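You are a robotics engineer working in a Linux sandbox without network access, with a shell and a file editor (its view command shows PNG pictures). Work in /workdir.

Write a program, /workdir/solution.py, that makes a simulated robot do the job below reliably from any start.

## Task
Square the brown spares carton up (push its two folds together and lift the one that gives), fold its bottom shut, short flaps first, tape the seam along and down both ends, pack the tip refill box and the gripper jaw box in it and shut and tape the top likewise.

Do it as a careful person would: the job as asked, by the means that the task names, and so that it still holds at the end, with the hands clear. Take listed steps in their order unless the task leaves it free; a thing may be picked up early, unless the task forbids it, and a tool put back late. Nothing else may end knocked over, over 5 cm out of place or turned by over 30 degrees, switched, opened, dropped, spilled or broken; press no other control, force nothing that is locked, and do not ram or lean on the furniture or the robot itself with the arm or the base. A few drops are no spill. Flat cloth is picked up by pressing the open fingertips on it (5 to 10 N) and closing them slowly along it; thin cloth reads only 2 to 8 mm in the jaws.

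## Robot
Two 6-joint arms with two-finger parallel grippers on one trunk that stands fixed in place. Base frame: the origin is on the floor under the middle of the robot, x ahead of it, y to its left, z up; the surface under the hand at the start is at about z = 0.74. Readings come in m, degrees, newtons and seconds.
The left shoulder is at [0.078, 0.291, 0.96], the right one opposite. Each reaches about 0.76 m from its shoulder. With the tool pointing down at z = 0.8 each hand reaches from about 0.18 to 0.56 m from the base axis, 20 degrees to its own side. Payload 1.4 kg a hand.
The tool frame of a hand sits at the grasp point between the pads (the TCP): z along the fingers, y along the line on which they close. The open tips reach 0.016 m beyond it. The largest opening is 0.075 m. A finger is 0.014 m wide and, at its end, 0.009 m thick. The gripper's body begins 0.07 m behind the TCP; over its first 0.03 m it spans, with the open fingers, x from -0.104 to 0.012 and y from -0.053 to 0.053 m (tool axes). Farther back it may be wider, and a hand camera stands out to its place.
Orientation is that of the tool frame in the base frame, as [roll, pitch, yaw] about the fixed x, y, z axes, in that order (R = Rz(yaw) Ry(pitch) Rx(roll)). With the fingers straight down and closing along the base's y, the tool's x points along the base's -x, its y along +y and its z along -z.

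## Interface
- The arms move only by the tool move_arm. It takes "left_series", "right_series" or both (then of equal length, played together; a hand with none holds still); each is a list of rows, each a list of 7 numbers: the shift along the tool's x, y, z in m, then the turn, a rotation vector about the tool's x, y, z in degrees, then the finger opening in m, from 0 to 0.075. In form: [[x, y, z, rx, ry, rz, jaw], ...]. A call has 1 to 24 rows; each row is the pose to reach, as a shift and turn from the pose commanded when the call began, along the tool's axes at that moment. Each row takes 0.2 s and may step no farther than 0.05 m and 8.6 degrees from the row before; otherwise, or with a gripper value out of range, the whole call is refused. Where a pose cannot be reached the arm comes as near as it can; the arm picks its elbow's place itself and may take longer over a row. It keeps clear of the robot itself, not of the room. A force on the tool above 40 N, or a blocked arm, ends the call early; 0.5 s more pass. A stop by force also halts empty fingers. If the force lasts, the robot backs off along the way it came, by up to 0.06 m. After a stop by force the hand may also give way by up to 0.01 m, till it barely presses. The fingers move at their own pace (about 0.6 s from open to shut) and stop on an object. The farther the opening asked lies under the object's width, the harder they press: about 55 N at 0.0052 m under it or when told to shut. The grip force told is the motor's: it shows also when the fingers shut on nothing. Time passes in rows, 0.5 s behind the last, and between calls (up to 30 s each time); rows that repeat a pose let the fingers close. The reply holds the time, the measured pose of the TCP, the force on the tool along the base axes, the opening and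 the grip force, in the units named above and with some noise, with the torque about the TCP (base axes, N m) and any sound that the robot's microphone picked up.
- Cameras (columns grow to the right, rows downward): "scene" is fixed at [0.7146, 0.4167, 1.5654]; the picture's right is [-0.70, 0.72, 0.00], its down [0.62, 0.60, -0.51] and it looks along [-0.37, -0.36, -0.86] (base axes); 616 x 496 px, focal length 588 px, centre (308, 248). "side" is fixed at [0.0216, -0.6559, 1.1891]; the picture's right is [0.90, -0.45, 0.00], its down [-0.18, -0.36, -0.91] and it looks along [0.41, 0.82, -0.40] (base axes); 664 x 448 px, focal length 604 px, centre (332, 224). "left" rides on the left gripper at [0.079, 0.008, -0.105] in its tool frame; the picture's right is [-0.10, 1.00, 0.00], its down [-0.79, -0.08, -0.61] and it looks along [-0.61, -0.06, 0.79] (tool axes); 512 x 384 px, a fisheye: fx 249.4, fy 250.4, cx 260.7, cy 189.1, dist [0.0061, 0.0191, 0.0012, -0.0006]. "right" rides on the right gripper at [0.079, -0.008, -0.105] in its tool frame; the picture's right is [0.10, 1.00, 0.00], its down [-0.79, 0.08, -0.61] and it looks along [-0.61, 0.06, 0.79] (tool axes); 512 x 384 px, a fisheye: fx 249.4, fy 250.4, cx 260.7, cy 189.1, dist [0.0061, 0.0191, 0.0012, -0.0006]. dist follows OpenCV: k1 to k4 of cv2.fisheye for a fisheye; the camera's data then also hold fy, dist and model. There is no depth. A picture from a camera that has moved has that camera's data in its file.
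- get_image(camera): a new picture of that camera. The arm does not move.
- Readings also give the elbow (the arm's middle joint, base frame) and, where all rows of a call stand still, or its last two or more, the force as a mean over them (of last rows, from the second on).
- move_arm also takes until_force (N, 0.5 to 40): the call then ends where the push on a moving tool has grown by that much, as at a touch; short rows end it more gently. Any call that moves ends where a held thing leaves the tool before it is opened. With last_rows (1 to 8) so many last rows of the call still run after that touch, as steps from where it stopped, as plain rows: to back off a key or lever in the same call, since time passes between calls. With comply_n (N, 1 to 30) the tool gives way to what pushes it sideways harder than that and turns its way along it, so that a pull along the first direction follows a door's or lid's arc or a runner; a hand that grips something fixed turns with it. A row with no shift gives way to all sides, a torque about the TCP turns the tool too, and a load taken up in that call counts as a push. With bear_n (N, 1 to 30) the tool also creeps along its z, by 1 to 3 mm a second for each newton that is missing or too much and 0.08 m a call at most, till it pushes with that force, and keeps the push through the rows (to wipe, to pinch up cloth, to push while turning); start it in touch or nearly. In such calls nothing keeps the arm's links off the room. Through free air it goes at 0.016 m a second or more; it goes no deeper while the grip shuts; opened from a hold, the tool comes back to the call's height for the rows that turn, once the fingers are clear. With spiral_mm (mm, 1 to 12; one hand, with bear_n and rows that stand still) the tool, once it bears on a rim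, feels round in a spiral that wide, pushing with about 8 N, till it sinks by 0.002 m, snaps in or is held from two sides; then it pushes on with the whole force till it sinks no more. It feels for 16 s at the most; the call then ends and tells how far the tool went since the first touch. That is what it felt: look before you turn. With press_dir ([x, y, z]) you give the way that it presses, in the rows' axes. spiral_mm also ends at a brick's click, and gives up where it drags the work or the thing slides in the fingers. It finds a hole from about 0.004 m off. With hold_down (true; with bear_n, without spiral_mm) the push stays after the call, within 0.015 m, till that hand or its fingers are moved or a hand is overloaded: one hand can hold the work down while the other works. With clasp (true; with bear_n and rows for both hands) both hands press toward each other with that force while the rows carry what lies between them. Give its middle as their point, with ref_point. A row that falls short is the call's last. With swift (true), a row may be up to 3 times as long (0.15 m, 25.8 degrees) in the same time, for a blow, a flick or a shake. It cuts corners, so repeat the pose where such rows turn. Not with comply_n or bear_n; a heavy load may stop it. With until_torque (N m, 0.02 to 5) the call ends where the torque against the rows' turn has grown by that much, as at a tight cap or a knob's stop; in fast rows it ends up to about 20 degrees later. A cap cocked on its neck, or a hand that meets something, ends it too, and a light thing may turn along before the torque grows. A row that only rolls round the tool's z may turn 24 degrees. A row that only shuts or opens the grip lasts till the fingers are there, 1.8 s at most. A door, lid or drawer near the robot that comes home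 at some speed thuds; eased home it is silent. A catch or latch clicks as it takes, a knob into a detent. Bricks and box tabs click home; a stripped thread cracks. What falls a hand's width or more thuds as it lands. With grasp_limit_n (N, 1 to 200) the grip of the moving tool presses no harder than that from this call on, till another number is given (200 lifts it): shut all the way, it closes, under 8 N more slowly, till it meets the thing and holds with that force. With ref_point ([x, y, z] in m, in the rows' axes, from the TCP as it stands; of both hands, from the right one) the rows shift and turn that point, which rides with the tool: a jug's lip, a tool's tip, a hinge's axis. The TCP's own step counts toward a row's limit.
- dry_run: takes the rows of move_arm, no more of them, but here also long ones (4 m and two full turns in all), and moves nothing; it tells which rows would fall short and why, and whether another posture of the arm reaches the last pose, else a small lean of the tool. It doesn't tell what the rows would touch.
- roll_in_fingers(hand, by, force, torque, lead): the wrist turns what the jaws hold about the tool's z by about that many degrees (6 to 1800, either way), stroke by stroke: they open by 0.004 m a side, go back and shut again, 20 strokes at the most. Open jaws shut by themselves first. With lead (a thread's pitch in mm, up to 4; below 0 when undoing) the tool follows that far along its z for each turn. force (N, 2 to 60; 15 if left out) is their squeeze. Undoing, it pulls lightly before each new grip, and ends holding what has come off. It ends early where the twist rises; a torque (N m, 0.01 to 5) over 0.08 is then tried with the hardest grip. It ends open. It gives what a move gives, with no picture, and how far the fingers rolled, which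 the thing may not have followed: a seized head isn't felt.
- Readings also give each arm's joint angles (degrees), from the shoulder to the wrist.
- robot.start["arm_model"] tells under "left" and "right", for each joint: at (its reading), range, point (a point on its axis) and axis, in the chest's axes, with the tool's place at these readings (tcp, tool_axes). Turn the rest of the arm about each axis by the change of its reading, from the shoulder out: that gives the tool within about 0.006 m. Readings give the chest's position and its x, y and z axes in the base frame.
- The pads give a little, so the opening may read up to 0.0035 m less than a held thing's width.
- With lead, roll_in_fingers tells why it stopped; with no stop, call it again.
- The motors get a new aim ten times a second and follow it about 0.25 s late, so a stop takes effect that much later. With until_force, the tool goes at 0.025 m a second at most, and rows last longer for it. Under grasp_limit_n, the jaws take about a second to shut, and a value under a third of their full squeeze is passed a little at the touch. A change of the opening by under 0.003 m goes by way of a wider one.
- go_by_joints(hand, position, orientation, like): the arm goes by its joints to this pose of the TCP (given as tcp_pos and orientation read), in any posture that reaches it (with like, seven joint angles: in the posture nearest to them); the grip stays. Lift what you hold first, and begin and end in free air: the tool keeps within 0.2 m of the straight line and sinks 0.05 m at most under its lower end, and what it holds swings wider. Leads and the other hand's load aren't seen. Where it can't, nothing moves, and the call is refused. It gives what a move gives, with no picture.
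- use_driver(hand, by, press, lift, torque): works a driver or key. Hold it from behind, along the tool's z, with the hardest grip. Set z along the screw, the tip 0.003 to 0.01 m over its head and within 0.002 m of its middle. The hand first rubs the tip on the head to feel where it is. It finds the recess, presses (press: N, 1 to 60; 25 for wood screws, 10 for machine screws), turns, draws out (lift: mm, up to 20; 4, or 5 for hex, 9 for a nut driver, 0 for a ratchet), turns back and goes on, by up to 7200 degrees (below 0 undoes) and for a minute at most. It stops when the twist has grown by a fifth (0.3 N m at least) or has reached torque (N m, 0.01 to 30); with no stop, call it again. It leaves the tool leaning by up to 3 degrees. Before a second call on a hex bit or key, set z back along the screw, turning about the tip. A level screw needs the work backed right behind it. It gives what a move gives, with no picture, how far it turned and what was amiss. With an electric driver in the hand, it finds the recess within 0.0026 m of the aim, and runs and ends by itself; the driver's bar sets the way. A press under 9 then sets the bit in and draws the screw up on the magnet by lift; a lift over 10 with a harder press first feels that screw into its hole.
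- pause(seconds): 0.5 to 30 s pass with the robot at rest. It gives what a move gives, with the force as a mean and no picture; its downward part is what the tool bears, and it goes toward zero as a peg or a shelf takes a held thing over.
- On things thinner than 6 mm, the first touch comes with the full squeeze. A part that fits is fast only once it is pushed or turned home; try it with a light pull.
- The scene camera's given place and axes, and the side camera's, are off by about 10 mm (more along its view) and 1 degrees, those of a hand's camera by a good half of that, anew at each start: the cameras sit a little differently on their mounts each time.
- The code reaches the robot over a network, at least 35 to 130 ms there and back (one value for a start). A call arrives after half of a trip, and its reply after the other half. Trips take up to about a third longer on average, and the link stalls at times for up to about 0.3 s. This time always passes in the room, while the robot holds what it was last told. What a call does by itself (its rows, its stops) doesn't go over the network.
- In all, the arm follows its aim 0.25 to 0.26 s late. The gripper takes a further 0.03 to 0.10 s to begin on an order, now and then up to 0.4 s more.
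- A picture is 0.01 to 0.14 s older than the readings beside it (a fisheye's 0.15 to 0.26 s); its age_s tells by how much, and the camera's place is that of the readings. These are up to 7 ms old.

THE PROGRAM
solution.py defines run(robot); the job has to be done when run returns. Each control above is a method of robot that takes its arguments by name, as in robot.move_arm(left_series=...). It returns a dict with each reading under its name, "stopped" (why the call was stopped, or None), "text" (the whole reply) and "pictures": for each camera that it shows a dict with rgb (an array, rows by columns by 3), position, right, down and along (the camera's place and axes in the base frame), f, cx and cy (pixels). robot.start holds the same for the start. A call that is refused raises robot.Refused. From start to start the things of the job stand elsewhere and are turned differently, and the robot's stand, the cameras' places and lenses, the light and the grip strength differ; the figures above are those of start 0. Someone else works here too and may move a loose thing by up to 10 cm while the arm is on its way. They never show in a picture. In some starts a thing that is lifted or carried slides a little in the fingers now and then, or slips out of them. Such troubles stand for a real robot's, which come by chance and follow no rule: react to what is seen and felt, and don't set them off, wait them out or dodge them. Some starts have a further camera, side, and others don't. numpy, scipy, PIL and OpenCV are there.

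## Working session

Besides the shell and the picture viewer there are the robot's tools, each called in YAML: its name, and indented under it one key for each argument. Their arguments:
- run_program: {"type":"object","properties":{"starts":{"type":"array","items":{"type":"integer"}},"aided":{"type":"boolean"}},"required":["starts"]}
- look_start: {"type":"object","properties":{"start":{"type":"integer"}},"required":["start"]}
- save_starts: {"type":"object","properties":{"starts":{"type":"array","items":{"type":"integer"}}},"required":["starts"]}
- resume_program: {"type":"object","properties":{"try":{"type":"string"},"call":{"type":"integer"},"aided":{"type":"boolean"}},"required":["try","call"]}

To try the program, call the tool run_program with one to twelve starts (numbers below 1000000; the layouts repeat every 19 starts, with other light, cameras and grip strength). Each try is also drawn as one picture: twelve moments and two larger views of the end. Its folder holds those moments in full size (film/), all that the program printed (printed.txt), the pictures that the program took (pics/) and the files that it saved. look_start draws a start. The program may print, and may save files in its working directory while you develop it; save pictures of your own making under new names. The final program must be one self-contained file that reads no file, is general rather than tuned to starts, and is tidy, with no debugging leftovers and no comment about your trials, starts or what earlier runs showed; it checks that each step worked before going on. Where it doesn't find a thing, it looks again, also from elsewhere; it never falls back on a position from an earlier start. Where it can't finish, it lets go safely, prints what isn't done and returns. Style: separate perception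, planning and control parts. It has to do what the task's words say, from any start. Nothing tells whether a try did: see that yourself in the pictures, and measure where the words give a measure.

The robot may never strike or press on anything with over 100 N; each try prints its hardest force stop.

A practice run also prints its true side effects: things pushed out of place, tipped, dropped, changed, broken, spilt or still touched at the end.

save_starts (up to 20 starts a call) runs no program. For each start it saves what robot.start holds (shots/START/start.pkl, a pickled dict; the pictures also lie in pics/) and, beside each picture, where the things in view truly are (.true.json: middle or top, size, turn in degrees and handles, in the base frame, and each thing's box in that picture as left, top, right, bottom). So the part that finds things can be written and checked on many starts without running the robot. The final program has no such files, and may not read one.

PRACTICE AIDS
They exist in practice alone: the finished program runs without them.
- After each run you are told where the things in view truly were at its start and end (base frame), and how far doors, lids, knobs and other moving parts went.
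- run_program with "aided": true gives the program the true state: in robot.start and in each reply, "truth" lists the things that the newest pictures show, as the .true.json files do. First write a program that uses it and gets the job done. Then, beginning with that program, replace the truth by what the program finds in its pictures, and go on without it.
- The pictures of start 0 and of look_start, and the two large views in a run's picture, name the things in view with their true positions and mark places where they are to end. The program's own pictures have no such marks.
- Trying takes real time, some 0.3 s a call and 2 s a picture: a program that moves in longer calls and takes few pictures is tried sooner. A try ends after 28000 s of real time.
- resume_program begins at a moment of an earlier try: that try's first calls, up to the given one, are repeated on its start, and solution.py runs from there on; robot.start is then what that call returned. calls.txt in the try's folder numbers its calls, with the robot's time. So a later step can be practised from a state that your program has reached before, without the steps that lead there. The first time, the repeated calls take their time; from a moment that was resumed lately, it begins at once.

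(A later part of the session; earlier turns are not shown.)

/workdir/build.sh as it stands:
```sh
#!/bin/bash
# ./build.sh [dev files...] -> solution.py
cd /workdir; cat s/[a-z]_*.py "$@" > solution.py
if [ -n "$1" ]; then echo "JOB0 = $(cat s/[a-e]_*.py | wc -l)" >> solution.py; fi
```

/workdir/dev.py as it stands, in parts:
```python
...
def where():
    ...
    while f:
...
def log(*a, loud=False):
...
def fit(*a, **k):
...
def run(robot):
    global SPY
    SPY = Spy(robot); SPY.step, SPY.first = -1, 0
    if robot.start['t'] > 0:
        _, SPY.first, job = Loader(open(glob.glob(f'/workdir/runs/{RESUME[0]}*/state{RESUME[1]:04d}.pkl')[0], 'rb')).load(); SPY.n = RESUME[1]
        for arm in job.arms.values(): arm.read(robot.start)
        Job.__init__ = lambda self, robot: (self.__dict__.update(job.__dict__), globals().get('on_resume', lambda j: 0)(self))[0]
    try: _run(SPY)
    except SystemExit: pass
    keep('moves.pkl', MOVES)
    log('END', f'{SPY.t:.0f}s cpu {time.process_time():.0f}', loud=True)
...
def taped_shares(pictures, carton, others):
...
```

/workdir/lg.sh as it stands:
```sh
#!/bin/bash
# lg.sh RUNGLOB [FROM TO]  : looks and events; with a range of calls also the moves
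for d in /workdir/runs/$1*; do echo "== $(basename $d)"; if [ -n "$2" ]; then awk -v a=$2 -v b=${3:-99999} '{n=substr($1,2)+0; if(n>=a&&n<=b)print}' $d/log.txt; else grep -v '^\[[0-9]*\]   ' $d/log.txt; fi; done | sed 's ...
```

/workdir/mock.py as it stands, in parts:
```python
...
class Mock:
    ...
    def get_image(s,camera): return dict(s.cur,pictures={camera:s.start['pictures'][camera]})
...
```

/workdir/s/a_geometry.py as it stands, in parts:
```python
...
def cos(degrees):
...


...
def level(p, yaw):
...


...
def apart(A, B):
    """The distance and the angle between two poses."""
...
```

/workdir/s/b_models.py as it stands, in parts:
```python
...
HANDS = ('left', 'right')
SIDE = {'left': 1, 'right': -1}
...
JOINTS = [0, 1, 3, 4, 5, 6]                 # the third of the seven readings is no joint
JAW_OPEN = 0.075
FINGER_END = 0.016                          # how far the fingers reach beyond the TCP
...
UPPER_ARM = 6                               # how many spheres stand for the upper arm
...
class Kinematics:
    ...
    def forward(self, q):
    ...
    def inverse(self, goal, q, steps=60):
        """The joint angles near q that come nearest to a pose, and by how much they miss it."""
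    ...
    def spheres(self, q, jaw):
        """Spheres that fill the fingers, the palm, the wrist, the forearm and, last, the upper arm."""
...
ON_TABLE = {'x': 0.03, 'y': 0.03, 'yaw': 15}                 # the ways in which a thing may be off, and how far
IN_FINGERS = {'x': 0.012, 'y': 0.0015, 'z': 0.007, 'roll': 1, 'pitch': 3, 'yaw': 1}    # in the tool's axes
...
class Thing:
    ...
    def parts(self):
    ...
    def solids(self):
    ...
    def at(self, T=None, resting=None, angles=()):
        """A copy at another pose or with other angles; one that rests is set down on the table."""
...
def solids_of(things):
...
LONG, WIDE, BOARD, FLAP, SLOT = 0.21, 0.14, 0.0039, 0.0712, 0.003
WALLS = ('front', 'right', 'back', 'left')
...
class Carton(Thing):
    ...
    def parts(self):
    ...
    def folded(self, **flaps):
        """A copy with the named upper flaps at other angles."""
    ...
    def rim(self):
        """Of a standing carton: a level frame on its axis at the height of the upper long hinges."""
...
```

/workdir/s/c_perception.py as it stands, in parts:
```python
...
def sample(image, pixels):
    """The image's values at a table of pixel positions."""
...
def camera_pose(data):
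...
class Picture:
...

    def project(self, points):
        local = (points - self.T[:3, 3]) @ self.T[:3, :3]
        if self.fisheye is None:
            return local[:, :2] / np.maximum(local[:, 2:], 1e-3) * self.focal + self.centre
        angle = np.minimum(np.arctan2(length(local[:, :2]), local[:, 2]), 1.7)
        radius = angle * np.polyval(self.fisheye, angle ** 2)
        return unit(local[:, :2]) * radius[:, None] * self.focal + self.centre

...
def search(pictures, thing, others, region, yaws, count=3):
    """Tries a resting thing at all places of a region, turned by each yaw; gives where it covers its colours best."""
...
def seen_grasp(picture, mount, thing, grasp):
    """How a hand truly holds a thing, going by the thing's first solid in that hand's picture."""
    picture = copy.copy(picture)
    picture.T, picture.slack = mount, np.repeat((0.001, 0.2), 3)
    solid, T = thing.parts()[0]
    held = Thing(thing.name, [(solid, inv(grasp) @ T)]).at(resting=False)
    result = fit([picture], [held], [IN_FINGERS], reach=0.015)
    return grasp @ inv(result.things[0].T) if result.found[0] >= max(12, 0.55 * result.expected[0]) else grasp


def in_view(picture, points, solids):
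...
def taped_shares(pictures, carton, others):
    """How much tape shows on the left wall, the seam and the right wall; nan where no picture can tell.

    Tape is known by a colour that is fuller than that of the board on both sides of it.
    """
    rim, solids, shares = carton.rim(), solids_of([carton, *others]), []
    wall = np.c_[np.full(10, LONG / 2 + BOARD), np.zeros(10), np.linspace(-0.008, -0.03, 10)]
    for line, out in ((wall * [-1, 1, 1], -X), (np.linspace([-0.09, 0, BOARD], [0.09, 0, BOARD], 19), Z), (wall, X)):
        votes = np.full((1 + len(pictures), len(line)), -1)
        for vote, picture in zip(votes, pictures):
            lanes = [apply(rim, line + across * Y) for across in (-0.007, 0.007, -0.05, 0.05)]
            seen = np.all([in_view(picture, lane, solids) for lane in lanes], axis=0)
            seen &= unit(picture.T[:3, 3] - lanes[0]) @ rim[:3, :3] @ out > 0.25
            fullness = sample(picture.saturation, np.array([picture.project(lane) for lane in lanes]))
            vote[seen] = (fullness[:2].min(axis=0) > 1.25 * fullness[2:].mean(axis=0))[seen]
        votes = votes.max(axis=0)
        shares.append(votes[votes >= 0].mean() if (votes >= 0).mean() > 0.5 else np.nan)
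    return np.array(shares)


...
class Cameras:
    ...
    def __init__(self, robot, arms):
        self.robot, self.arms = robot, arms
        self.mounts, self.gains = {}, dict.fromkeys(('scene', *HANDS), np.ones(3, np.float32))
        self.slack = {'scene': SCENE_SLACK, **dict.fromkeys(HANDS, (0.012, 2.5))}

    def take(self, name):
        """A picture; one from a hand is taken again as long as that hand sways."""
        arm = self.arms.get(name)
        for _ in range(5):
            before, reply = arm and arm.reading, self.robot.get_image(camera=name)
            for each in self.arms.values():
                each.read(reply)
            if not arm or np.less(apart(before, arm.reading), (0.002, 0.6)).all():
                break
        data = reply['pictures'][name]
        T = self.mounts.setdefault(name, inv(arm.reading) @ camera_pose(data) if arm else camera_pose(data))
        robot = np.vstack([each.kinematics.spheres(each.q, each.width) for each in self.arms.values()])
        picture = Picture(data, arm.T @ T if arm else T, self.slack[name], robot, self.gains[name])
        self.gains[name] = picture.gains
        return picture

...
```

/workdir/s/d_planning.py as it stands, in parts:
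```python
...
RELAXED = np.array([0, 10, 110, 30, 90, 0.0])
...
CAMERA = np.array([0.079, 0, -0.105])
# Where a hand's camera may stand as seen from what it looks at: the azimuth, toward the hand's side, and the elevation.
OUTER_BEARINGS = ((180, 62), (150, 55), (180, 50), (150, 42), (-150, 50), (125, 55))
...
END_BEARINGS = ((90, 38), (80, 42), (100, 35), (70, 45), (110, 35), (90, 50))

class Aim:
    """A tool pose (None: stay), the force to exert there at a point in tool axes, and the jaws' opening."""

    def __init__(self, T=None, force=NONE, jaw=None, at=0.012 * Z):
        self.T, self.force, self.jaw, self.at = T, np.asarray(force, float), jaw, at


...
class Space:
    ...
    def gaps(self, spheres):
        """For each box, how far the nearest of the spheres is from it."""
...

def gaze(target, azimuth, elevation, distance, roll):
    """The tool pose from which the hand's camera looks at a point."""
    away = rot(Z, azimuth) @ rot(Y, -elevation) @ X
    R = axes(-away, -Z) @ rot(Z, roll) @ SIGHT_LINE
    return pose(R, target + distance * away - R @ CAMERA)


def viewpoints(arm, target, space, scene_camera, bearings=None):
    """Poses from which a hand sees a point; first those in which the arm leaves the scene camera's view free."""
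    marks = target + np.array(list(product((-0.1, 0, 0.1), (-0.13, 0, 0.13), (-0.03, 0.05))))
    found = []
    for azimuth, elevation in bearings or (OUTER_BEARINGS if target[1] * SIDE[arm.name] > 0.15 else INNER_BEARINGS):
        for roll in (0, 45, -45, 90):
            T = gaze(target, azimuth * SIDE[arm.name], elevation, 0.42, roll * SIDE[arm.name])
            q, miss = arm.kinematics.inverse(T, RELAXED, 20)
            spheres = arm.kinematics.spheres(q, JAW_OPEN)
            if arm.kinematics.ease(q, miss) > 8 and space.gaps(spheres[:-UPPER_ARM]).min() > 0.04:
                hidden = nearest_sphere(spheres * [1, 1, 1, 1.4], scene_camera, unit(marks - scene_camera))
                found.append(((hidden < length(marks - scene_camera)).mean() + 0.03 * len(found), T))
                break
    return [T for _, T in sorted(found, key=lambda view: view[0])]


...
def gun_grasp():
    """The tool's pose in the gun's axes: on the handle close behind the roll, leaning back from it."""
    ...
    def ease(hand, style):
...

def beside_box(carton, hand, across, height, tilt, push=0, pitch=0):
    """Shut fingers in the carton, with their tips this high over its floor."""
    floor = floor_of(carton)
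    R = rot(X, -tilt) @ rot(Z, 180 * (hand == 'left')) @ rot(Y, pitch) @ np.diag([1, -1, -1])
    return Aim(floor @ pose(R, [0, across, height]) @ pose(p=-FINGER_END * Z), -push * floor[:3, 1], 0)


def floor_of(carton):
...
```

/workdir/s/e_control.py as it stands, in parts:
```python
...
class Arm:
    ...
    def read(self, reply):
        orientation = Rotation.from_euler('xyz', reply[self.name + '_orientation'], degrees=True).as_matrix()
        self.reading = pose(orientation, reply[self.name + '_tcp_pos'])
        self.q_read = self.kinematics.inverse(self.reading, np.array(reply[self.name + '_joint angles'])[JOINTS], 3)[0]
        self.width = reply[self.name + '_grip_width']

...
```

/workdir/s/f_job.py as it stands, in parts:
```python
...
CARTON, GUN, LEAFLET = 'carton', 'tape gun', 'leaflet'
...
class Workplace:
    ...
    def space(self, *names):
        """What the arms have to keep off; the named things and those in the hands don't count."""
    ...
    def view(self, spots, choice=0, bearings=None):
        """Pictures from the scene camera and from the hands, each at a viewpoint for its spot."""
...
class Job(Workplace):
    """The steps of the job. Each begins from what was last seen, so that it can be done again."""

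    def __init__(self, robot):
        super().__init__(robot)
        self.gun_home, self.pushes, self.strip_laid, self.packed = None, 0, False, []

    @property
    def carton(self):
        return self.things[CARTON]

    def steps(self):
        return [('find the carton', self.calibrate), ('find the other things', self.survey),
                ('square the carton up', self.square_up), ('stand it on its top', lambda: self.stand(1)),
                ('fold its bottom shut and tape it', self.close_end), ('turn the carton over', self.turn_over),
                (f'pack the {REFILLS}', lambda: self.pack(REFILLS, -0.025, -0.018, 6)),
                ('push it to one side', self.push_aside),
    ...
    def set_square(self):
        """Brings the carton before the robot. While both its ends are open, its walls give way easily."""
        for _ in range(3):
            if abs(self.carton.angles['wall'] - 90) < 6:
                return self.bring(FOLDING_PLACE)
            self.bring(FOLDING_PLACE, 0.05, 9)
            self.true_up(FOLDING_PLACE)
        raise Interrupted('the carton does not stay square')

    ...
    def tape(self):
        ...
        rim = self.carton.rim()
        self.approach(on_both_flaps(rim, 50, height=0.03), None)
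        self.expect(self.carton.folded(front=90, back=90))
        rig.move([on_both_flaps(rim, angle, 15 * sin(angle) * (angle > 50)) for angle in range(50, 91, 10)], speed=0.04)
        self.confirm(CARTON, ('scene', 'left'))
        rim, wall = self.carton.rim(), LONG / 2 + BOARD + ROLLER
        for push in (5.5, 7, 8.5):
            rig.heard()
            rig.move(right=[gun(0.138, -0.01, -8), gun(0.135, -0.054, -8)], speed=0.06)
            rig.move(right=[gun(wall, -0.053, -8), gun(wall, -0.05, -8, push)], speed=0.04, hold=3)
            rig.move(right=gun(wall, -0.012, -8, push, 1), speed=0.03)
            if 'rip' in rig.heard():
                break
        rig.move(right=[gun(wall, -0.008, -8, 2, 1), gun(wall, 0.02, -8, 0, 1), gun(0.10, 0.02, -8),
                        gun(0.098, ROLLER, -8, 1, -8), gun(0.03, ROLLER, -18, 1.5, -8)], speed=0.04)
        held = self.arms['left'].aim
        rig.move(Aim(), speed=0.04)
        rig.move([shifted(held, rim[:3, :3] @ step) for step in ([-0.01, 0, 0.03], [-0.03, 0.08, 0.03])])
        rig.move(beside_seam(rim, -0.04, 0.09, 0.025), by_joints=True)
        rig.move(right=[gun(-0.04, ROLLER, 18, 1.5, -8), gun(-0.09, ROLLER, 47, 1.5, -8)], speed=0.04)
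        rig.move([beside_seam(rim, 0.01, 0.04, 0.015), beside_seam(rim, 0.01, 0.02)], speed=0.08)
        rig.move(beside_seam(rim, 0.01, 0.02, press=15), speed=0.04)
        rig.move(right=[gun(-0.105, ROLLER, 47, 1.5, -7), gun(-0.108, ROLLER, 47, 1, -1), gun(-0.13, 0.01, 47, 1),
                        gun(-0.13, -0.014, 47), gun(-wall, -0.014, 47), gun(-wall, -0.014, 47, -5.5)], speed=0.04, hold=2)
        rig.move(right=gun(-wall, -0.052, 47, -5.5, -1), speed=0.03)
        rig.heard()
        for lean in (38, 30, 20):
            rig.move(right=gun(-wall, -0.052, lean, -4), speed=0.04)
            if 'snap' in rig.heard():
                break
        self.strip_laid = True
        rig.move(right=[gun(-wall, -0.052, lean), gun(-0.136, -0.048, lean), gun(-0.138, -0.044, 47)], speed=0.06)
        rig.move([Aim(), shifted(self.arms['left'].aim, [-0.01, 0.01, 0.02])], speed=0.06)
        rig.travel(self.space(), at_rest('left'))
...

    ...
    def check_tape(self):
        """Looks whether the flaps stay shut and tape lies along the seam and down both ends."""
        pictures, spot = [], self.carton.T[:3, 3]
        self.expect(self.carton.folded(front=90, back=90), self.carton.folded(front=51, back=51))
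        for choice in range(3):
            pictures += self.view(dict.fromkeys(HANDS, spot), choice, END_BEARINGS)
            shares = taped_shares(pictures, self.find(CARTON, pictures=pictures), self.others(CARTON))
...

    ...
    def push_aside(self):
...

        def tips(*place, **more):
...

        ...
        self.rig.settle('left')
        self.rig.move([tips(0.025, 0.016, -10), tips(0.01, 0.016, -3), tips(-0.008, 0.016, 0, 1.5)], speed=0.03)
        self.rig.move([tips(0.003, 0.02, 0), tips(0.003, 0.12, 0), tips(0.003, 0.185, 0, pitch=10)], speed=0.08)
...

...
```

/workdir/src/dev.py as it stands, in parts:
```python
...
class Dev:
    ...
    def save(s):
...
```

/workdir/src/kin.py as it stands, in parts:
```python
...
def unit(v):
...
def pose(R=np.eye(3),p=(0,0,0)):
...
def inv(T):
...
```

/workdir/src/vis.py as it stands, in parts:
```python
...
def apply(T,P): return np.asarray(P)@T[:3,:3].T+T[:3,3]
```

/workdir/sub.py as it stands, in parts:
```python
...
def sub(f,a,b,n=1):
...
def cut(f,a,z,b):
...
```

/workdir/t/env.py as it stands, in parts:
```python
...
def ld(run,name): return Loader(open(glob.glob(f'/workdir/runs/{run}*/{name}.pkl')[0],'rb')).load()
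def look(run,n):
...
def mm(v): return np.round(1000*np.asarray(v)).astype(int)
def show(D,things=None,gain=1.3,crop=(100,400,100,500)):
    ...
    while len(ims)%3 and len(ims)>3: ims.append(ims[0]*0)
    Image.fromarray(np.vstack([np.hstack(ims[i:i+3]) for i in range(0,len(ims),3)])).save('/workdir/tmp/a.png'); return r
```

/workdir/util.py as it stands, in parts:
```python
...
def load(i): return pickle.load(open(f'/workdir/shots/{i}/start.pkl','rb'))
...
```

```bash
cd /workdir; export OMP_NUM_THREADS=1; python3 - <<'E'
from sub import *
sub('c',"    rim, solids, shares = carton.rim(), solids_of([carton, *others]), []\n","""    rim, solids, shares = carton.rim(), solids_of([carton, *others]), []
    pictures = [picture.seen_from(T) for picture, T in zip(pictures, fit(pictures, [carton], [{}], others).cameras)]
""")
sub('c',"(-0.007, 0.007, -0.05, 0.05)","(-0.007, 0.007, -0.045, 0.045)")
sub('c',"1.25 * fullness[2:].mean(axis=0)","1.2 * fullness[2:].max(axis=0)")
sub('c',"    def project(self, points):",'''    def seen_from(self, T, slack=None):
        """The same picture with another pose of its camera."""
        other = copy.copy(self)
        other.T, other.slack = T, self.slack if slack is None else np.repeat(slack, 3)
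        return other

    def project(self, points):''')
sub('c',"""    picture = copy.copy(picture)
    picture.T, picture.slack = mount, np.repeat((0.001, 0.2), 3)
""","")
sub('c',"fit([picture], [held], [IN_FINGERS]","fit([picture.seen_from(mount, (0.001, 0.2))], [held], [IN_FINGERS]")
E
cat > t/a.py <<'E'
exec(open('/workdir/t/env.py').read())
for r,n in(('059',7),('059',9),('059',11),('058',14),('058',16)):
  D=look(r,n); C=D['thing'].folded(front=90,back=90,left=94,right=94); print(taped_shares(D['P'],C,D['others']))
E
python3 t/a.py; ls runs/059_start2/state*; cat > tmp/x.py <<'E'
RESUME=('059_start2',586); INTS=3; WATCH={'push_aside':['left']}
def on_resume(job):
    job.things[CARTON]=job.carton.at(angles={('lower',w):90 for w in WALLS})
    for t in job.things.values():
        if isinstance(t,Box): t.colour=t.parts()[0][0].colour
E
./build.sh dev.py tmp/x.py
```

```text
[ 1.  1. nan]
[1.  1.  0.8]
[1. 1. 1.]
[nan nan nan]
[0.  0.4 nan]
runs/059_start2/state0420.pkl
runs/059_start2/state0480.pkl
runs/059_start2/state0492.pkl
runs/059_start2/state0497.pkl
runs/059_start2/state0517.pkl
runs/059_start2/state0537.pkl
runs/059_start2/state0561.pkl
runs/059_start2/state0586.pkl
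runs/059_start2/state0603.pkl
runs/059_start2/state0632.pkl
runs/059_start2/state0640.pkl
runs/059_start2/state0660.pkl
```

resume_program:
  try: "059_start2"
  call: 586
  aided: true

```text
start 2: the program crashed; ended at 986 s after 4 calls; force stops 0; side effects: none; picture: runs/060_start2/film.png
truly, at the start (base frame, m): brown spares carton middle [0.39, -0.05, 0.742], turned -90.0 degrees; tip refill box middle [0.485, 0.206, 0.761], turned -52.0 degrees; brown spares carton inside top [0.345, -0.05, 0.813], turned -90.0 degrees; gripper jaw box middle [0.536, -0.48, 0.758], turned -148.0 degrees; blue tape gun middle [0.33, -0.479, 0.769], turned -82.0 degrees; brown spares carton right bottom flap middle [0.308, -0.225, 0.744], turned to -0.0 degrees (shut 90.0, open 0.0); brown spares carton back bottom flap middle [0.304, -0.19, 0.751], turned to 0.0 degrees (shut 90.0, open 0.0); brown spares carton right wall middle [0.39, -0.225, 0.744], turned to 2.0 degrees (shut 90.0, open 0.0); brown spares carton back wall middle [0.39, -0.19, 0.751], turned to 178.0 degrees (shut 90.0, open 0.0); plunger middle [0.51, 0.766, 0.778], turned -90.0 degrees; brown spares carton right top flap middle [0.472, -0.225, 0.744], turned to -0.0 degrees (shut 90.0, open 0.0); drive bar middle [0.335, 0.825, 0.761], turned -90.0 degrees
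truly, at the end (base frame, m): brown spares carton middle [0.448, 0.01, 0.792], turned -89.0 degrees; tip refill box middle [0.423, 0.343, 0.761], turned 10.0 degrees; brown spares carton inside top [0.376, 0.008, 0.748], turned -89.0 degrees; gripper jaw box middle [0.536, -0.48, 0.758], turned -148.0 degrees; brown spares carton right top flap middle [0.379, -0.102, 0.875], turned to 0.0 degrees (shut 90.0, open 0.0); brown spares carton left top flap middle [0.374, 0.112, 0.875], turned to 0.0 degrees (shut 90.0, open 0.0); brown spares carton front top flap middle [0.448, 0.01, 0.879], turned to 0.6 degrees (shut 90.0, open 0.0); brown spares carton back top flap middle [0.305, 0.0, 0.879], turned to 1.0 degrees (shut 90.0, open 0.0); brown spares carton right wall middle [0.379, -0.102, 0.792], turned to 87.3 degrees (shut 90.0, open 0.0); brown spares carton left wall middle [0.374, 0.112, 0.792], turned to 87.3 degrees (shut 90.0, open 0.0); brown spares carton back wall middle [0.305, 0.0, 0.792], turned to 92.7 degrees (shut 90.0, open 0.0); brown spares carton right bottom flap middle [0.376, -0.066, 0.748], turned to 94.1 degrees (shut 90.0, open 0.0); brown spares carton left bottom flap middle [0.376, 0.076, 0.748], turned to 93.6 degrees (shut 90.0, open 0.0); brown spares carton back bottom flap middle [0.34, 0.001, 0.742], turned to 90.3 degrees (shut 90.0, open 0.0); brown spares carton front bottom flap middle [0.412, 0.009, 0.742], turned to 90.3 degrees (shut 90.0, open 0.0); leaflet middle [0.714, -0.12, 0.873], turned -90.0 degrees
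truly, parts that move: brown spares carton right bottom flap turns from 90 (shut) to 0 (open) degrees: -0 at the start, -0 to 96.9 on the way, 94.1 at the end; brown spares carton back bottom flap turns from 90 (shut) to 0 (open) degrees: 0 at the start, 0 to 90.6 on the way, 90.3 at the end; brown spares carton right wall turns from 90 (shut) to 0 (open) degrees: 2 at the start, 2 to 87.3 on the way, 87.3 at the end; brown spares carton back wall turns from 90 (shut) to 0 (open) degrees: 178 at the start, 92.7 to 178 on the way, 92.7 at the end; brown spares carton right top flap turns from 90 (shut) to 0 (open) degrees: -0 at the start, -0 to -0 on the way, 0 at the end; brown spares carton front bottom flap turns from 90 (shut) to 0 (open) degrees: 51.5 at the start, 51.5 to 90.5 on the way, 90.3 at the end; brown spares carton left bottom flap turns from 90 (shut) to 0 (open) degrees: 96.5 at the start, 93.6 to 96.5 on the way, 93.6 at the end; brown spares carton left wall turns from 90 (shut) to 0 (open) degrees: 87.2 at the start, 87.2 to 87.3 on the way, 87.3 at the end
Traceback (most recent call last):
  File "solution.py", line 2323, in run
    try: _run(SPY)
         ~~~~^^^^^
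  File "solution.py", line 2171, in run
    job.attempt(step)
    ~~~~~~~~~~~^^^^^^
  File "solution.py", line 2313, in attempt
    return _attempt(self, step, *a)
  File "solution.py", line 1684, in attempt
    return step()
  File "solution.py", line 1709, in <lambda>
    (f'pack the {REFILLS}', lambda: self.pack(REFILLS, -0.025, -0.018, 6)),
                                    ~~~~~~~~~^^^^^^^^^^^^^^^^^^^^^^^^^^^^
  File "solution.py", line 2112, in pack
    self.open_wide()
    ~~~~~~~~~~~~~~^^
  File "solution.py", line 2091, in open_wide
    self.splay()
    ~~~~~~~~~~^^
  File "solution.py", line 2079, in splay
    self.approach(*aims(0, gap=0.012, height=0.05))
    ~~~~~~~~~~~~~^^^^^^^^^^^^^^^^^^^^^^^^^^^^^^^^^^
  File "solution.py", line 1721, in approach
    self.confirm(CARTON)
    ~~~~~~~~~~~~^^^^^^^^
  File "solution.py", line 1538, in confirm
    seen, verdict = locate([self.cameras.take(camera) for camera in cameras], [thing], self.others(name))
                            ~~~~~~~~~~~~~~~~~^^^^^^^^
  File "solution.py", line 871, in take
    each.read(reply)
    ~~~~~~~~~^^^^^^^
  File "solution.py", line 1292, in read
    orientation = Rotation.from_euler('xyz', reply[self.name + '_orientation'], degrees=True).as_matrix()
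                                             ~~~~~^^^^^^^^^^^^^^^^^^^^^^^^^^^^
KeyError: 'left_orientation'
```

```bash
cd /workdir; export OMP_NUM_THREADS=1; python3 - <<'E'
from sub import *
cut('c',"    def take(self, name):","        robot = np.vstack([each",'''    def take(self, name):
        """A picture; one from a hand is taken again as long as that hand sways."""
        arm = self.arms.get(name)
        for _ in range(5):
            data = self.robot.get_image(camera=name)['pictures'][name]
            if not arm:
                break
            before = arm.reading
            arm.read_pose(camera_pose(data) @ inv(self.told[name]))
            if np.less(apart(before, arm.reading), (0.002, 0.6)).all():
                break
        T = self.mounts[name]
''')
sub('c',"""        self.mounts, self.gains = {}, dict.fromkeys(('scene', *HANDS), np.ones(3, np.float32))
""","""        self.told = {name: camera_pose(robot.start['pictures'][name]) for name in ('scene', *HANDS)}
        self.told.update({hand: inv(arm.reading) @ self.told[hand] for hand, arm in arms.items()})
        self.mounts, self.gains = dict(self.told), dict.fromkeys(self.told, np.ones(3, np.float32))
""")
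cut('e',"        self.reading = pose(orientation,","        self.width = reply",'''        self.q_read = np.array(reply[self.name + '_joint angles'])[JOINTS]
        self.read_pose(pose(orientation, reply[self.name + '_tcp_pos']))
''')
sub('e',"    @property\n    def q(self):",'''    def read_pose(self, T):
        self.reading, self.q_read = T, self.kinematics.inverse(T, self.q_read, 3)[0]

    @property
    def q(self):''')
E
cat > t/a.py <<'E'
exec(open('/workdir/t/env.py').read())
for i in(0,2,5):
  S=load(i); print({h:(inv(pose(Rotation.from_euler('xyz',S[h+'_orientation'],degrees=True).as_matrix(),S[h+'_tcp_pos']))@camera_pose(S['pictures'][h]))[:3].round(4).tolist() for h in HANDS[:1]}, S['left_orientation'],S['pictures']['left']['along'])
E
python3 t/a.py; cat >> tmp/x.py <<'E'
    S=pickle.load(open('/workdir/shots/2/start.pkl','rb'))
    job.cameras.told={h:inv(pose(Rotation.from_euler('xyz',S[h+'_orientation'],degrees=True).as_matrix(),S[h+'_tcp_pos']))@camera_pose(S['pictures'][h]) for h in HANDS}
E
sed -i "s/^    if robot.start\['t'\] > 0:/    if robot.start['t'] > 0:\n        SPY.start = dict(robot.start)/" dev.py; ./build.sh dev.py tmp/x.py
```

```text
{'left': [[-0.0962, -0.7877, -0.6085, 0.0793], [0.9954, -0.0761, -0.0588, 0.0071], [-0.0, -0.6114, 0.7914, -0.1054]]} [-179.2, 0.0, 179.7] [ 0.6 -0.1 -0.8]
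{'left': [[-0.0989, -0.7874, -0.6085, 0.0796], [0.9951, -0.0785, -0.0601, 0.0082], [-0.0005, -0.6114, 0.7913, -0.1059]]} [-180.0, -0.9, -179.5] [ 0.6 -0.1 -0.8]
{'left': [[-0.0971, -0.7866, -0.6098, 0.0794], [0.9953, -0.076, -0.0604, 0.0073], [0.0011, -0.6128, 0.7902, -0.1056]]} [179.1, 0.1, -179.2] [ 0.6 -0.  -0.8]
```

resume_program:
  try: "059_start2"
  call: 586
  aided: true

```text
start 2: the program ran to its end; ended at 1381 s after 249 calls; force stops 0; side effects: none; picture: runs/061_start2/film.png
truly, at the start (base frame, m): brown spares carton middle [0.39, -0.05, 0.742], turned -90.0 degrees; tip refill box middle [0.485, 0.206, 0.761], turned -52.0 degrees; brown spares carton inside top [0.345, -0.05, 0.813], turned -90.0 degrees; gripper jaw box middle [0.536, -0.48, 0.758], turned -148.0 degrees; blue tape gun middle [0.33, -0.479, 0.769], turned -82.0 degrees; brown spares carton right bottom flap middle [0.308, -0.225, 0.744], turned to -0.0 degrees (shut 90.0, open 0.0); brown spares carton back bottom flap middle [0.304, -0.19, 0.751], turned to 0.0 degrees (shut 90.0, open 0.0); brown spares carton right wall middle [0.39, -0.225, 0.744], turned to 2.0 degrees (shut 90.0, open 0.0); brown spares carton back wall middle [0.39, -0.19, 0.751], turned to 178.0 degrees (shut 90.0, open 0.0); plunger middle [0.51, 0.766, 0.778], turned -90.0 degrees; brown spares carton right top flap middle [0.472, -0.225, 0.744], turned to -0.0 degrees (shut 90.0, open 0.0); drive bar middle [0.335, 0.825, 0.761], turned -90.0 degrees
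truly, at the end (base frame, m): brown spares carton middle [0.475, 0.029, 0.792], turned -33.0 degrees; tip refill box middle [0.387, -0.052, 0.768], turned -33.0 degrees; gripper jaw box middle [0.438, -0.003, 0.765], turned -34.0 degrees; blue tape gun middle [0.337, -0.464, 0.769], turned -83.0 degrees; brown spares carton back top flap middle [0.42, -0.063, 0.843], turned to 90.3 degrees (shut 90.0, open 0.0); brown spares carton back wall middle [0.4, -0.093, 0.792], turned to 91.5 degrees (shut 90.0, open 0.0); brown spares carton right top flap middle [0.497, -0.071, 0.836], turned to 95.7 degrees (shut 90.0, open 0.0); brown spares carton left top flap middle [0.378, 0.007, 0.839], turned to 90.1 degrees (shut 90.0, open 0.0); brown spares carton left wall middle [0.348, 0.026, 0.792], turned to 88.5 degrees (shut 90.0, open 0.0); brown spares carton right wall middle [0.528, -0.09, 0.792], turned to 88.5 degrees (shut 90.0, open 0.0); brown spares carton front top flap middle [0.456, -0.001, 0.843], turned to 90.4 degrees (shut 90.0, open 0.0)
truly, parts that move: brown spares carton right bottom flap turns from 90 (shut) to 0 (open) degrees: -0 at the start, -0 to 94.1 on the way, 89.7 at the end; brown spares carton back bottom flap turns from 90 (shut) to 0 (open) degrees: 0 at the start, 0 to 90.3 on the way, 90 at the end; brown spares carton right wall turns from 90 (shut) to 0 (open) degrees: 2 at the start, 2 to 88.5 on the way, 88.5 at the end; brown spares carton back wall turns from 90 (shut) to 0 (open) degrees: 178 at the start, 91.5 to 178 on the way, 91.5 at the end; brown spares carton right top flap turns from 90 (shut) to 0 (open) degrees: -0 at the start, -40.2 to 161 on the way, 95.7 at the end; brown spares carton left top flap turns from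 90 (shut) to 0 (open) degrees: 0 at the start, -43.5 to 133.7 on the way, 90.1 at the end; brown spares carton back top flap turns from 90 (shut) to 0 (open) degrees: 1 at the start, 0.4 to 90.6 on the way, 90.3 at the end; brown spares carton left wall turns from 90 (shut) to 0 (open) degrees: 87.3 at the start, 87.2 to 88.5 on the way, 88.5 at the end
[823] tape [ nan 100.  nan]
[828] tape [100. 100.  nan]
[833] tape [100. 100.  nan]
The carton is packed, shut and taped.
[835] END 1381s cpu 57
```

```bash
cd /workdir; ./lg.sh 061 586 900 | sed 's/<[a-z_]*:[0-9]*//' | grep -v "view:\|approach:\|confirm:\|pick:\|put:\|release" | cut -c1-170 | sed 's/ up1.0//; s/ F\[[^]]*\]//g' | awk 'NR>3' | head -90
```

```text
[596] splay:616 l e[0 -12 2] w0 r e[-1 15 3] w0 | [369 -1 793] y-90 r-0 p0 w93 1,-37,1,-42
[598] splay:618 l e[-2 -5 0] w0 r e[-2 4 0] w0 | [366 -2 793] y-90 r-0 p0 w93 1,-20,1,-22
[603] L2 find:62 carton seen 283/357 s2.0 1s [365 -1 795] y-90 w93 10,-21,2,-23 90,90,90,90 err [-1 1 1] 0.1 truew93 1,-20,1,-22 90,94,90,94
[604] pack:648 r e[-5 -1 1] w0 
[614] pack:656 l e[-5 1 -7] w50 
[615] L4 measure_grasp:147 grasp 23/23 [-1.3 -0. 1.9 -0.3 -1.4 0.5]
[618] pack:659 l e[3 -3 0] w50 
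[619] pack:660 l e[2 0 0] w50 
[620] pack:661 l e[1 -2 0] w50 
[623] pack:664 l e[-1 1 -3] w58 
[624] inside True (array([-23, -14, 20]), 0)
[629] L6 find:62 carton seen 264/350 s2.0 1s [366 -1 795] y-90 w93 4,-21,2,-23 90,90,90,90 err [0 1 1] 0.4 truew93 1,-20,0,-22 90,90,90,90
[629] STEP push it to one side 1050s cpu 10
[639] push_aside:680 l e[1 1 -2] w0 
[641] push_aside:681 l e[1 2 -6] w0 
[643] push_aside:681 l e[-3 4 -5] w0 
[645] push_aside:681 l e[-2 2 -3] w0 
[647] push_aside:682 l e[-10 5 -1] w0 | [358 -2 793] y-89 r0 p0 w93 1,-20,0,-22
[649] push_aside:683 l e[-4 5 -5] w0 | [357 -2 793] y-88 r0 p0 w93 1,-20,0,-22
[655] L8 find:62 carton seen 252/324 s2.1 1s [358 -2 795] y-88 w93 2,-21,2,-23 90,90,90,90 err [1 1 1] 0.4 truew93 1,-20,0,-22 90,90,90,90
[655] STEP pack the gripper jaw box 1077s cpu 14
[656] pack:648 l e[-4 0 0] w0 
[667] pack:656 r e[0 0 -8] w50 
[668] L10 measure_grasp:147 grasp 27/29 [-1.2 -0. -2. 1.2 -0.6 0.3]
[671] pack:659 r e[-1 -1 -3] w50 
[672] pack:660 r e[0 -3 -3] w50 
[673] pack:660 r e[-1 -2 -1] w50 
[674] pack:660 r e[-2 -1 -1] w50 
[675] pack:661 r e[-1 -1 -2] w50 
[678] pack:664 r e[-4 0 -4] w56 
[679] inside True (array([-17, 26, 17]), -1)
[684] L12 find:62 carton seen 271/332 s2.1 1s [359 -3 795] y-86 w93 0,-21,2,-22 90,90,90,90 err [1 1 1] 0.2 truew93 1,-20,0,-22 90,90,90,90
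[684] STEP fold the top shut and tape it 1124s cpu 20
[693] fold_short_flaps:493 l e[6 1 4] w0 r e[-1 -1 -2] w0 | [358 -4 793] y-87 r0 p0 w93 1,-18,0,-18
[695] fold_short_flaps:494 l e[1 -2 2] w0 r e[-7 0 -1] w0 | [358 -4 793] y-86 r-0 p0 w93 0,161,0,133
[697] fold_short_flaps:496 l e[2 -2 1] w0 r e[1 3 0] w0 | [358 -4 793] y-86 r-0 p0 w93 0,96,0,80
[702] L14 find:62 carton seen 281/326 s2.1 3s [360 -3 795] y-86 w93 -1,97,2,84 90,90,90,90 err [2 1 2] 0.5 truew93 0,96,0,80 90,90,90,90
[711] swing:417 l e[-2 2 -3] w50 | [358 -4 793] y-86 r0 p-0 w93 0,96,0,80
[712] swing:418 l e[3 1 -2] w50 
[713] swing:418 l e[0 -1 -2] w50 
[714] swing:419 l e[-2 0 -2] w3 | [356 -4 793] y-87 r0 p0 w93 0,96,-1,80
[715] swing:420 l e[-2 3 -2] w3 | [422 -34 793] y-34 r0 p-0 w93 0,96,0,79
[716] swing:421 l e[-2 3 -2] w3 | [424 -34 793] y-33 r0 p-0 w93 0,96,0,79
[717] swing:421 l e[-2 4 -2] w3 | [424 -35 793] y-32 r0 p-0 w93 0,96,-0,79
[718] swing:421 l e[-3 0 -2] w3 | [421 -38 793] y-33 r0 p0 w93 0,96,-1,79
[719] swing:422 l e[2 -5 3] w50 | [420 -39 793] y-34 r0 p0 w93 0,96,-1,79
[720] swing:423 l e[2 -3 4] w50 
[725] L16 find:62 carton seen 258/263 s2.1 1s [424 -40 795] y-33 w92 0,97,0,84 90,90,90,90 err [3 -1 2] 0.3 truew93 0,96,-1,79 90,90,90,90
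[734] bend_front_flap:510 l e[-1 -4 3] w65 r e[1 -2 -4] w0 | [423 -42 792] y-34 r-0 p0 w93 0,96,-0,83
[735] bend_front_flap:511 l e[1 -6 6] w65 r e[2 0 1] w0 | [423 -42 792] y-34 r-0 p0 w93 0,96,-0,84
[736] bend_front_flap:511 l e[0 -5 5] w65 | [423 -42 792] y-34 r-0 p0 w93 0,96,-1,86
[737] bend_front_flap:511 l e[2 -3 4] w65 | [423 -42 792] y-34 r-0 p0 w93 0,96,-2,86
[738] bend_front_flap:512 l e[6 3 4] w53 r e[-2 -2 -5] w0 | [423 -42 792] y-34 r-0 p0 w93 2,96,1,86
[739] bend_front_flap:513 l e[1 -4 4] w53 r e[-1 -1 -4] w0 | [423 -43 792] y-34 r-0 p0 w93 90,96,2,90
[741] bend_front_flap:515 l e[1 -3 4] w53 r e[-1 2 1] w0 | [423 -43 792] y-34 r-0 p0 w93 51,96,1,87
[742] bend_front_flap:517 l e[4 -3 4] w65 | [424 -43 792] y-35 r-0 p0 w93 51,96,-1,85
[747] L18 find:62 carton seen 221/230 s2.3 2s [428 -43 795] y-34 w92 52,97,-0,84 90,90,90,90 err [4 0 3] 0.6 truew93 51,96,-1,85 90,90,90,90
[756] bend_back_flap:526 l e[0 0 -4] w0 r e[-3 -2 -4] w0 | [426 -41 792] y-35 r1 p0 w93 51,96,-1,85
[757] bend_back_flap:527 l e[8 11 -3] w0 r e[-1 -1 -4] w0 | [428 -40 792] y-34 r0 p0 w92 51,96,84,89
[759] bend_back_flap:530 l e[0 1 -3] w0 r e[-3 0 -3] w0 | [428 -40 792] y-34 r0 p0 w92 51,96,50,88
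[764] L20 find:62 carton seen 200/217 s2.4 2s [430 -38 795] y-34 w92 52,97,52,84 90,90,90,90 err [2 2 3] 0.5 truew92 51,96,50,88 90,90,90,90
[773] tape:546 r e[-1 2 -1] w22 
[774] tape:547 r e[-1 2 4] w22 
[775] L22 measure_grasp:147 grasp 17/28 [-1.1 -0.5 -4.3 0. 0.3 -0.4]
[783] tape:552 l e[-3 8 -6] w37 | [426 -39 792] y-34 r0 p0 w92 91,96,90,92
[786] tape:557 r e[-1 -2 -2] w22 | [426 -39 791] y-34 r-0 p0 w92 91,96,90,92
[787] tape:558 r e[4 -1 -3] w22 heard: rip 
[788] tape:559 r e[4 -1 -4] w22 heard: rip 
[789] tape:562 r e[-3 0 -11] w22 heard: rip, rip | [426 -39 791] y-34 r-0 p0 w92 91,96,90,93
[790] tape:565 l e[0 8 -4] w37 
[791] tape:566 l e[1 1 -5] w37 | [426 -39 791] y-34 r-0 p0 w92 91,96,90,92
[792] tape:567 l e[-1 3 0] w0 | [426 -39 791] y-34 r-0 p0 w92 90,96,90,92
[794] tape:568 r e[-3 2 -3] w22 heard: rip, rip | [426 -39 791] y-34 r-0 p0 w92 90,96,90,91
[795] tape:569 l e[-3 3 0] w0 
[796] tape:570 l e[1 6 -10] w0 
[797] tape:571 r e[4 -5 -6] w22 heard: rip | [426 -39 791] y-34 r-0 p-0 w92 90,96,90,91
[798] tape:573 r e[3 -5 -9] w22 heard: rip, snap, rip | [426 -39 791] y-34 r-0 p0 w92 90,96,90,91
[799] tape:576 r e[2 -2 -4] w22 | [426 -39 791] y-34 r-0 p-0 w92 90,96,90,91
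[800] tape:576 r e[1 -3 -2] w22 heard: snap | [426 -39 791] y-34 r0 p0 w92 90,96,90,91
[801] tape:580 r e[-1 -1 -4] w22 
[802] tape:581 l e[4 1 -7] w0 | [426 -39 791] y-34 r0 p0 w92 90,96,90,90
[803] tape:582 l e[-6 1 1] w0 
[804] tape:583 r e[2 -2 -5] w22 
[817] L25 find:62 tape gun seen 132/139 s2.8 0s [283 -616 769] y-2 err [6 -3 0] 1.1
[823] L26 find:62 carton seen 230/241 s2.4 2s [429 -38 795] y-34 w91 90,97,90,84 90,90,90,90 err [2 1 3] 0.3 truew92 90,96,90,90 90,90,90,90
[823] tape [nan 100. nan]
[828] L27 find:62 carton seen 458/482 s1.7 1s [428 -38 795] y-34 w92 90,97,90,84 90,90,90,90 err [1 1 3] 0.3 truew92 90,96,90,90 90,90,90,90
[828] tape [100. 100. nan]
[833] L28 find:62 carton seen 656/692 s1.4 2s [428 -38 795] y-34 w92 90,97,90,84 90,90,90,90 err [2 1 3] 0.3 truew92 90,96,90,90 90,90,90,90
[833] tape [100. 100. nan]
```

```bash
cd /workdir; export OMP_NUM_THREADS=1; cat > t/unroll.py <<'E'
exec(open('/workdir/t/env.py').read())
def unroll(D):
  C=D['thing']; r=fit(D['P'],[C],[ON_TABLE],D['others']); C=r.things[0]; rim=C.rim()
  s=np.arange(-0.2,0.2,0.0005); a=np.arange(-0.05,0.05,0.0005); S,A=np.meshgrid(s,a); sh=A*cos(C.angles['wall'])
  W=apply(rim,np.stack([np.clip(S,-0.109,0.109)+sh,A,BOARD-np.maximum(abs(S)-0.109,0)],-1).reshape(-1,3))
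  N=np.where((abs(S)>0.109).reshape(-1,1),np.sign(S).reshape(-1,1)*rim[:3,0],Z); best=np.zeros(S.shape); out=np.zeros((*S.shape,3))
  for p,T in zip(D['P'],r.cameras):
    p.T=T; q=(in_view(p,W,C.solids())*(unit(p.T[:3,3]-W)*N).sum(1)).reshape(S.shape); q=q.mean(0,keepdims=True)*(q>0)
    im=sample(p.rgb,p.project(W).reshape(*S.shape,2))*1.2; out=np.where((q>best)[...,None],im,out); best=np.maximum(best,q)
  return np.clip(out,0,255).astype(np.uint8)
ims=[]
for a in sys.argv[1:]:
  for d in sorted(glob.glob(f'/workdir/runs/{a}*')):
    L=open(d+'/log.txt').read().split('\n')
    for i,l in enumerate(L):
      if re.match(r'\[\d+\] tape \[',l) and not(i+1<len(L) and any(re.match(r'\[\d+\] tape \[',x) for x in L[i+1:i+5])):
        n=int(re.search(r' L(\d+) ',L[i-1]).group(1)); im=cv2.resize(unroll(look(d.split('/')[-1],n)),(520,130),interpolation=cv2.INTER_AREA); cv2.putText(im,d.split('/')[-1]+f' L{n}',(3,12),0,0.45,(0,255,255),1); ims.append(im)
while len(ims)%3 and len(ims)>3: ims.append(ims[0]*0)
Image.fromarray(np.vstack([np.hstack(ims[i:i+3]) for i in range(0,len(ims),3)])).save('/workdir/tmp/a.png')
E
python3 t/unroll.py 061; cat > t/a.py <<'E'
exec(open('/workdir/t/env.py').read())
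job=ld('061','state0833')[2]; arm=job.arms['right']; space=job.space(); t=job.carton.T[:3,3]
for dist in(0.42,0.33):
 for el in(25,35,45):
  out=[]
  for az in(50,60,70,80,90,100):
    b=(-999,0)
    for roll in(0,45,-45,90,-90,135,180):
        T=gaze(t,-az,el,dist,-roll); q,miss=arm.kinematics.inverse(T,RELAXED,20); b=max(b,(min(arm.kinematics.ease(q,miss),200*space.gaps(arm.kinematics.spheres(q,JAW_OPEN)[:-UPPER_ARM]).min()),roll))
    out.append(f'{az}:{b[0]:.0f}/{b[1]}')
  print(dist,el,*out)
E
python3 t/a.py
```

```text
0.42 25 50:-158/0 60:-158/0 70:-171/0 80:-70/0 90:5/0 100:19/0
0.42 35 50:-160/0 60:-99/90 70:-124/135 80:-10/135 90:17/135 100:15/0
0.42 45 50:-151/0 60:-89/90 70:-49/135 80:8/135 90:6/135 100:14/45
0.33 25 50:-123/90 60:-150/0 70:-37/0 80:12/0 90:14/0 100:17/45
0.33 35 50:-61/90 60:-85/90 70:4/135 80:13/135 90:17/0 100:21/45
0.33 45 50:-76/90 60:-20/135 70:12/135 80:10/0 90:18/0 100:22/45
```

View /workdir/tmp/a.png

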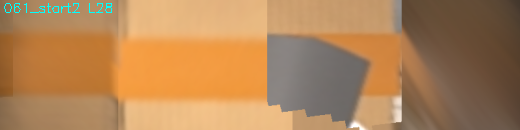

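```bash
cd /workdir; export OMP_NUM_THREADS=1; cat > t/a.py <<'E'
exec(open('/workdir/t/env.py').read())
D=look('061',28); C=D['thing']; r=fit(D['P'],[C],[ON_TABLE],D['others']); rim=r.things[0].rim(); ims=[]
A,Zz=np.meshgrid(np.arange(-0.05,0.05,0.0004),np.arange(0.015,-0.11,-0.0004)); W=apply(rim,np.stack([A*0-0.109,A,Zz],-1).reshape(-1,3))
for p,T in zip(D['P'],r.cameras):
    p.T=T
    if in_view(p,W,C.solids()).mean()>0.6: ims.append(np.clip(sample(p.rgb,p.project(W).reshape(*A.shape,2))*1.7,0,255).astype(np.uint8))
Image.fromarray(np.hstack(ims)).save('/workdir/tmp/a.png')
job=ld('061','state0833')[2]; g=gun_grasp()
for run,ns in(('061',(794,797,798,799,800)),('059',(459,465,467,469,471))):
  for m in ld(run,'moves'):
    if m['n'] in ns and m['h']=='right':
        G=inv(rim if run=='061' else level([0.416,-0.025,0.912],-33))@job.arms['right'].kinematics.forward(m['q'])@inv(g); print(run,m['n'],mm(G[:3,3]),round(np.degrees(np.arctan2(-G[0,1],G[2,1])),1))
E
python3 t/a.py
```

```text
061 794 [-102    5    7] 44.9
061 797 [-117   -3  -16] 47.7
061 798 [-117   -3  -55] 48.2
061 799 [-118    0  -50] 39.4
061 800 [-118    1  -49] 31.6
059 459 [-98  -2  12] 46.1
059 465 [-122   -8  -15] 46.4
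059 467 [-122   -5  -51] 47.0
059 469 [-122   -2  -47] 38.3
059 471 [-122   -1  -44] 30.4
```

View /workdir/tmp/a.png

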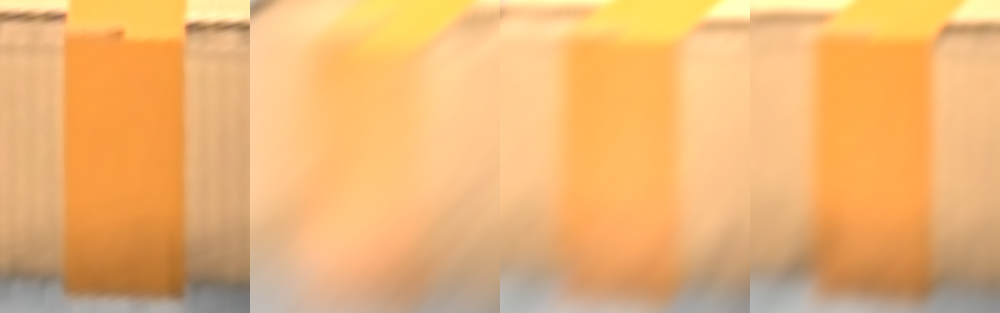

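```bash
cd /workdir; export OMP_NUM_THREADS=1; cat > t/a.py <<'E'
exec(open('/workdir/t/env.py').read())
job=ld('061','state0833')[2]; space=job.space()
for hand,h in(('right',0),('right',0.067),('left',0)):
 arm=job.arms[hand]; t=apply(job.carton.rim(),[-0.109*SIDE[hand],0,h-0.02])
 for dist in(0.33,0.26):
  for el in(30,40):
   out=[]
   for az in(80,90,100,110,125):
    b=[]
    for roll in(0,45,-45,90,135):
        T=gaze(t,SIDE[hand]*az,el,dist,SIDE[hand]*roll); q,miss=arm.kinematics.inverse(T,RELAXED,20); b.append((round(min(arm.kinematics.ease(q,miss),200*space.gaps(arm.kinematics.spheres(q,JAW_OPEN)[:-UPPER_ARM]).min())),roll))
    out.append(f'{az}:'+','.join(f'{r}' for e,r in b if e>8))
   print(hand,h,dist,el,*out)
E
python3 t/a.py
```

```text
right 0 0.33 30 80: 90:135 100:0 110:0,45 125:0,45,-45
right 0 0.33 40 80: 90: 100:45 110:0,45 125:0,45,-45
right 0 0.26 30 80:135 90:0 100:0,45 110:0,45,-45 125:0,45,-45,90
right 0 0.26 40 80: 90:0 100:0,45 110:0,45 125:0,45,-45,90
right 0.067 0.33 30 80: 90:135 100: 110:0,45 125:0,45,-45
right 0.067 0.33 40 80: 90: 100:45 110:45 125:0,45
right 0.067 0.26 30 80: 90: 100:0,45 110:0,45 125:0,45,-45,90
right 0.067 0.26 40 80: 90: 100:45 110:0,45 125:0,45,-45,90
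left 0 0.33 30 80:0,135 90:0,45 100:0,45,-45 110:0,45,-45 125:0,45,-45
left 0 0.33 40 80:0,135 90:0,45 100:0,45,-45 110:0,45,-45,90 125:0,45,-45,90
left 0 0.26 30 80:0,45 90:0,45,-45 100:0,45,-45 110:0,45,-45 125:0,45,-45
left 0 0.26 40 80:0,45 90:0,45,-45 100:0,45,-45 110:0,45,-45 125:0,45,-45
```

```bash
cd /workdir; export OMP_NUM_THREADS=1; python3 - <<'E'
from sub import *
cut('d',"# Where a hand's camera may stand","\n\nclass Aim",'''# Where a hand's camera may stand as seen from what it looks at: the distance, and pairs of an azimuth,
# counted toward the hand's side, and an elevation.
OUTER_BEARINGS = 0.42, ((180, 62), (150, 55), (180, 50), (150, 42), (-150, 50), (125, 55))
INNER_BEARINGS = 0.42, ((105, 45), (130, 45), (80, 42), (150, 55), (105, 30), (130, 30), (150, 35))
CLOSE_BEARINGS = 0.27, ((92, 30), (100, 30), (100, 40), (105, 33), (110, 28))
''')
sub('d',"""    found = []
    for azimuth, elevation in bearings or (OUTER_BEARINGS if target[1] * SIDE[arm.name] > 0.15 else INNER_BEARINGS):
""","""    distance, directions = bearings or (OUTER_BEARINGS if target[1] * SIDE[arm.name] > 0.15 else INNER_BEARINGS)
    found = []
    for azimuth, elevation in directions:
""")
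sub('d',"elevation, 0.42, roll","elevation, distance, roll")
sub('f',"        pictures, spot = [], self.carton.T[:3, 3]\n","        pictures, spots = [], {hand: apply(self.carton.rim(), [-SIDE[hand] * LONG / 2, 0, -0.02]) for hand in HANDS}\n")
sub('f',"self.view(dict.fromkeys(HANDS, spot), choice, END_BEARINGS)","self.view(spots, choice, CLOSE_BEARINGS)")
sub('f',"tips(-0.008, 0.016, 0, 1.5)","tips(-0.007, 0.016, 0)")
sub('d',"def beside_box(carton, hand, across, height, tilt, push=0, pitch=0):","def beside_box(carton, hand, across, height, tilt, pitch=0):")
sub('d',"    floor = floor_of(carton)\n    R = rot","    R = rot")
sub('d',"Aim(floor @ pose(R, [0, across, height]) @ pose(p=-FINGER_END * Z), -push * floor[:3, 1], 0)","Aim(floor_of(carton) @ pose(R, [0, across, height]) @ pose(p=-FINGER_END * Z), jaw=0)")
sub('f',"gun(0.135, -0.054, -8)","gun(0.135, -0.046, -8)")
sub('f',"[gun(wall, -0.053, -8), gun(wall, -0.05, -8, push)]","[gun(wall, -0.045, -8), gun(wall, -0.042, -8, push)]")
sub('f',"-0.052, 47, -5.5","-0.042, 47, -5.5")
sub('f',"gun(-wall, -0.052, lean, -4)","gun(-wall, -0.042, lean, -4)")
sub('f',"[gun(-wall, -0.052, lean), gun(-0.136, -0.048, lean), gun(-0.138, -0.044, 47)]","[gun(-wall, -0.042, lean), gun(-0.136, -0.04, lean), gun(-0.138, -0.04, 47)]")
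sub('f',"abs(self.carton.angles['wall'] - 90) < 6","abs(self.carton.angles['wall'] - 90) < 4")
E
echo "INTS=7" > tmp/x.py; ./build.sh dev.py tmp/x.py; python3 t/mock.py 3
```

```text
== 3  shift tip refill box 0,20,0; shift gripper jaw box 0,-80,-30; shift tape gun -60,-160,0;The carton is packed, shut and taped.
   calls 475 pics 173 t 959 cpu 44 gun 0,0,0 place [0.42, -0.035]
   tape:571<close_end:461 arms -6
```

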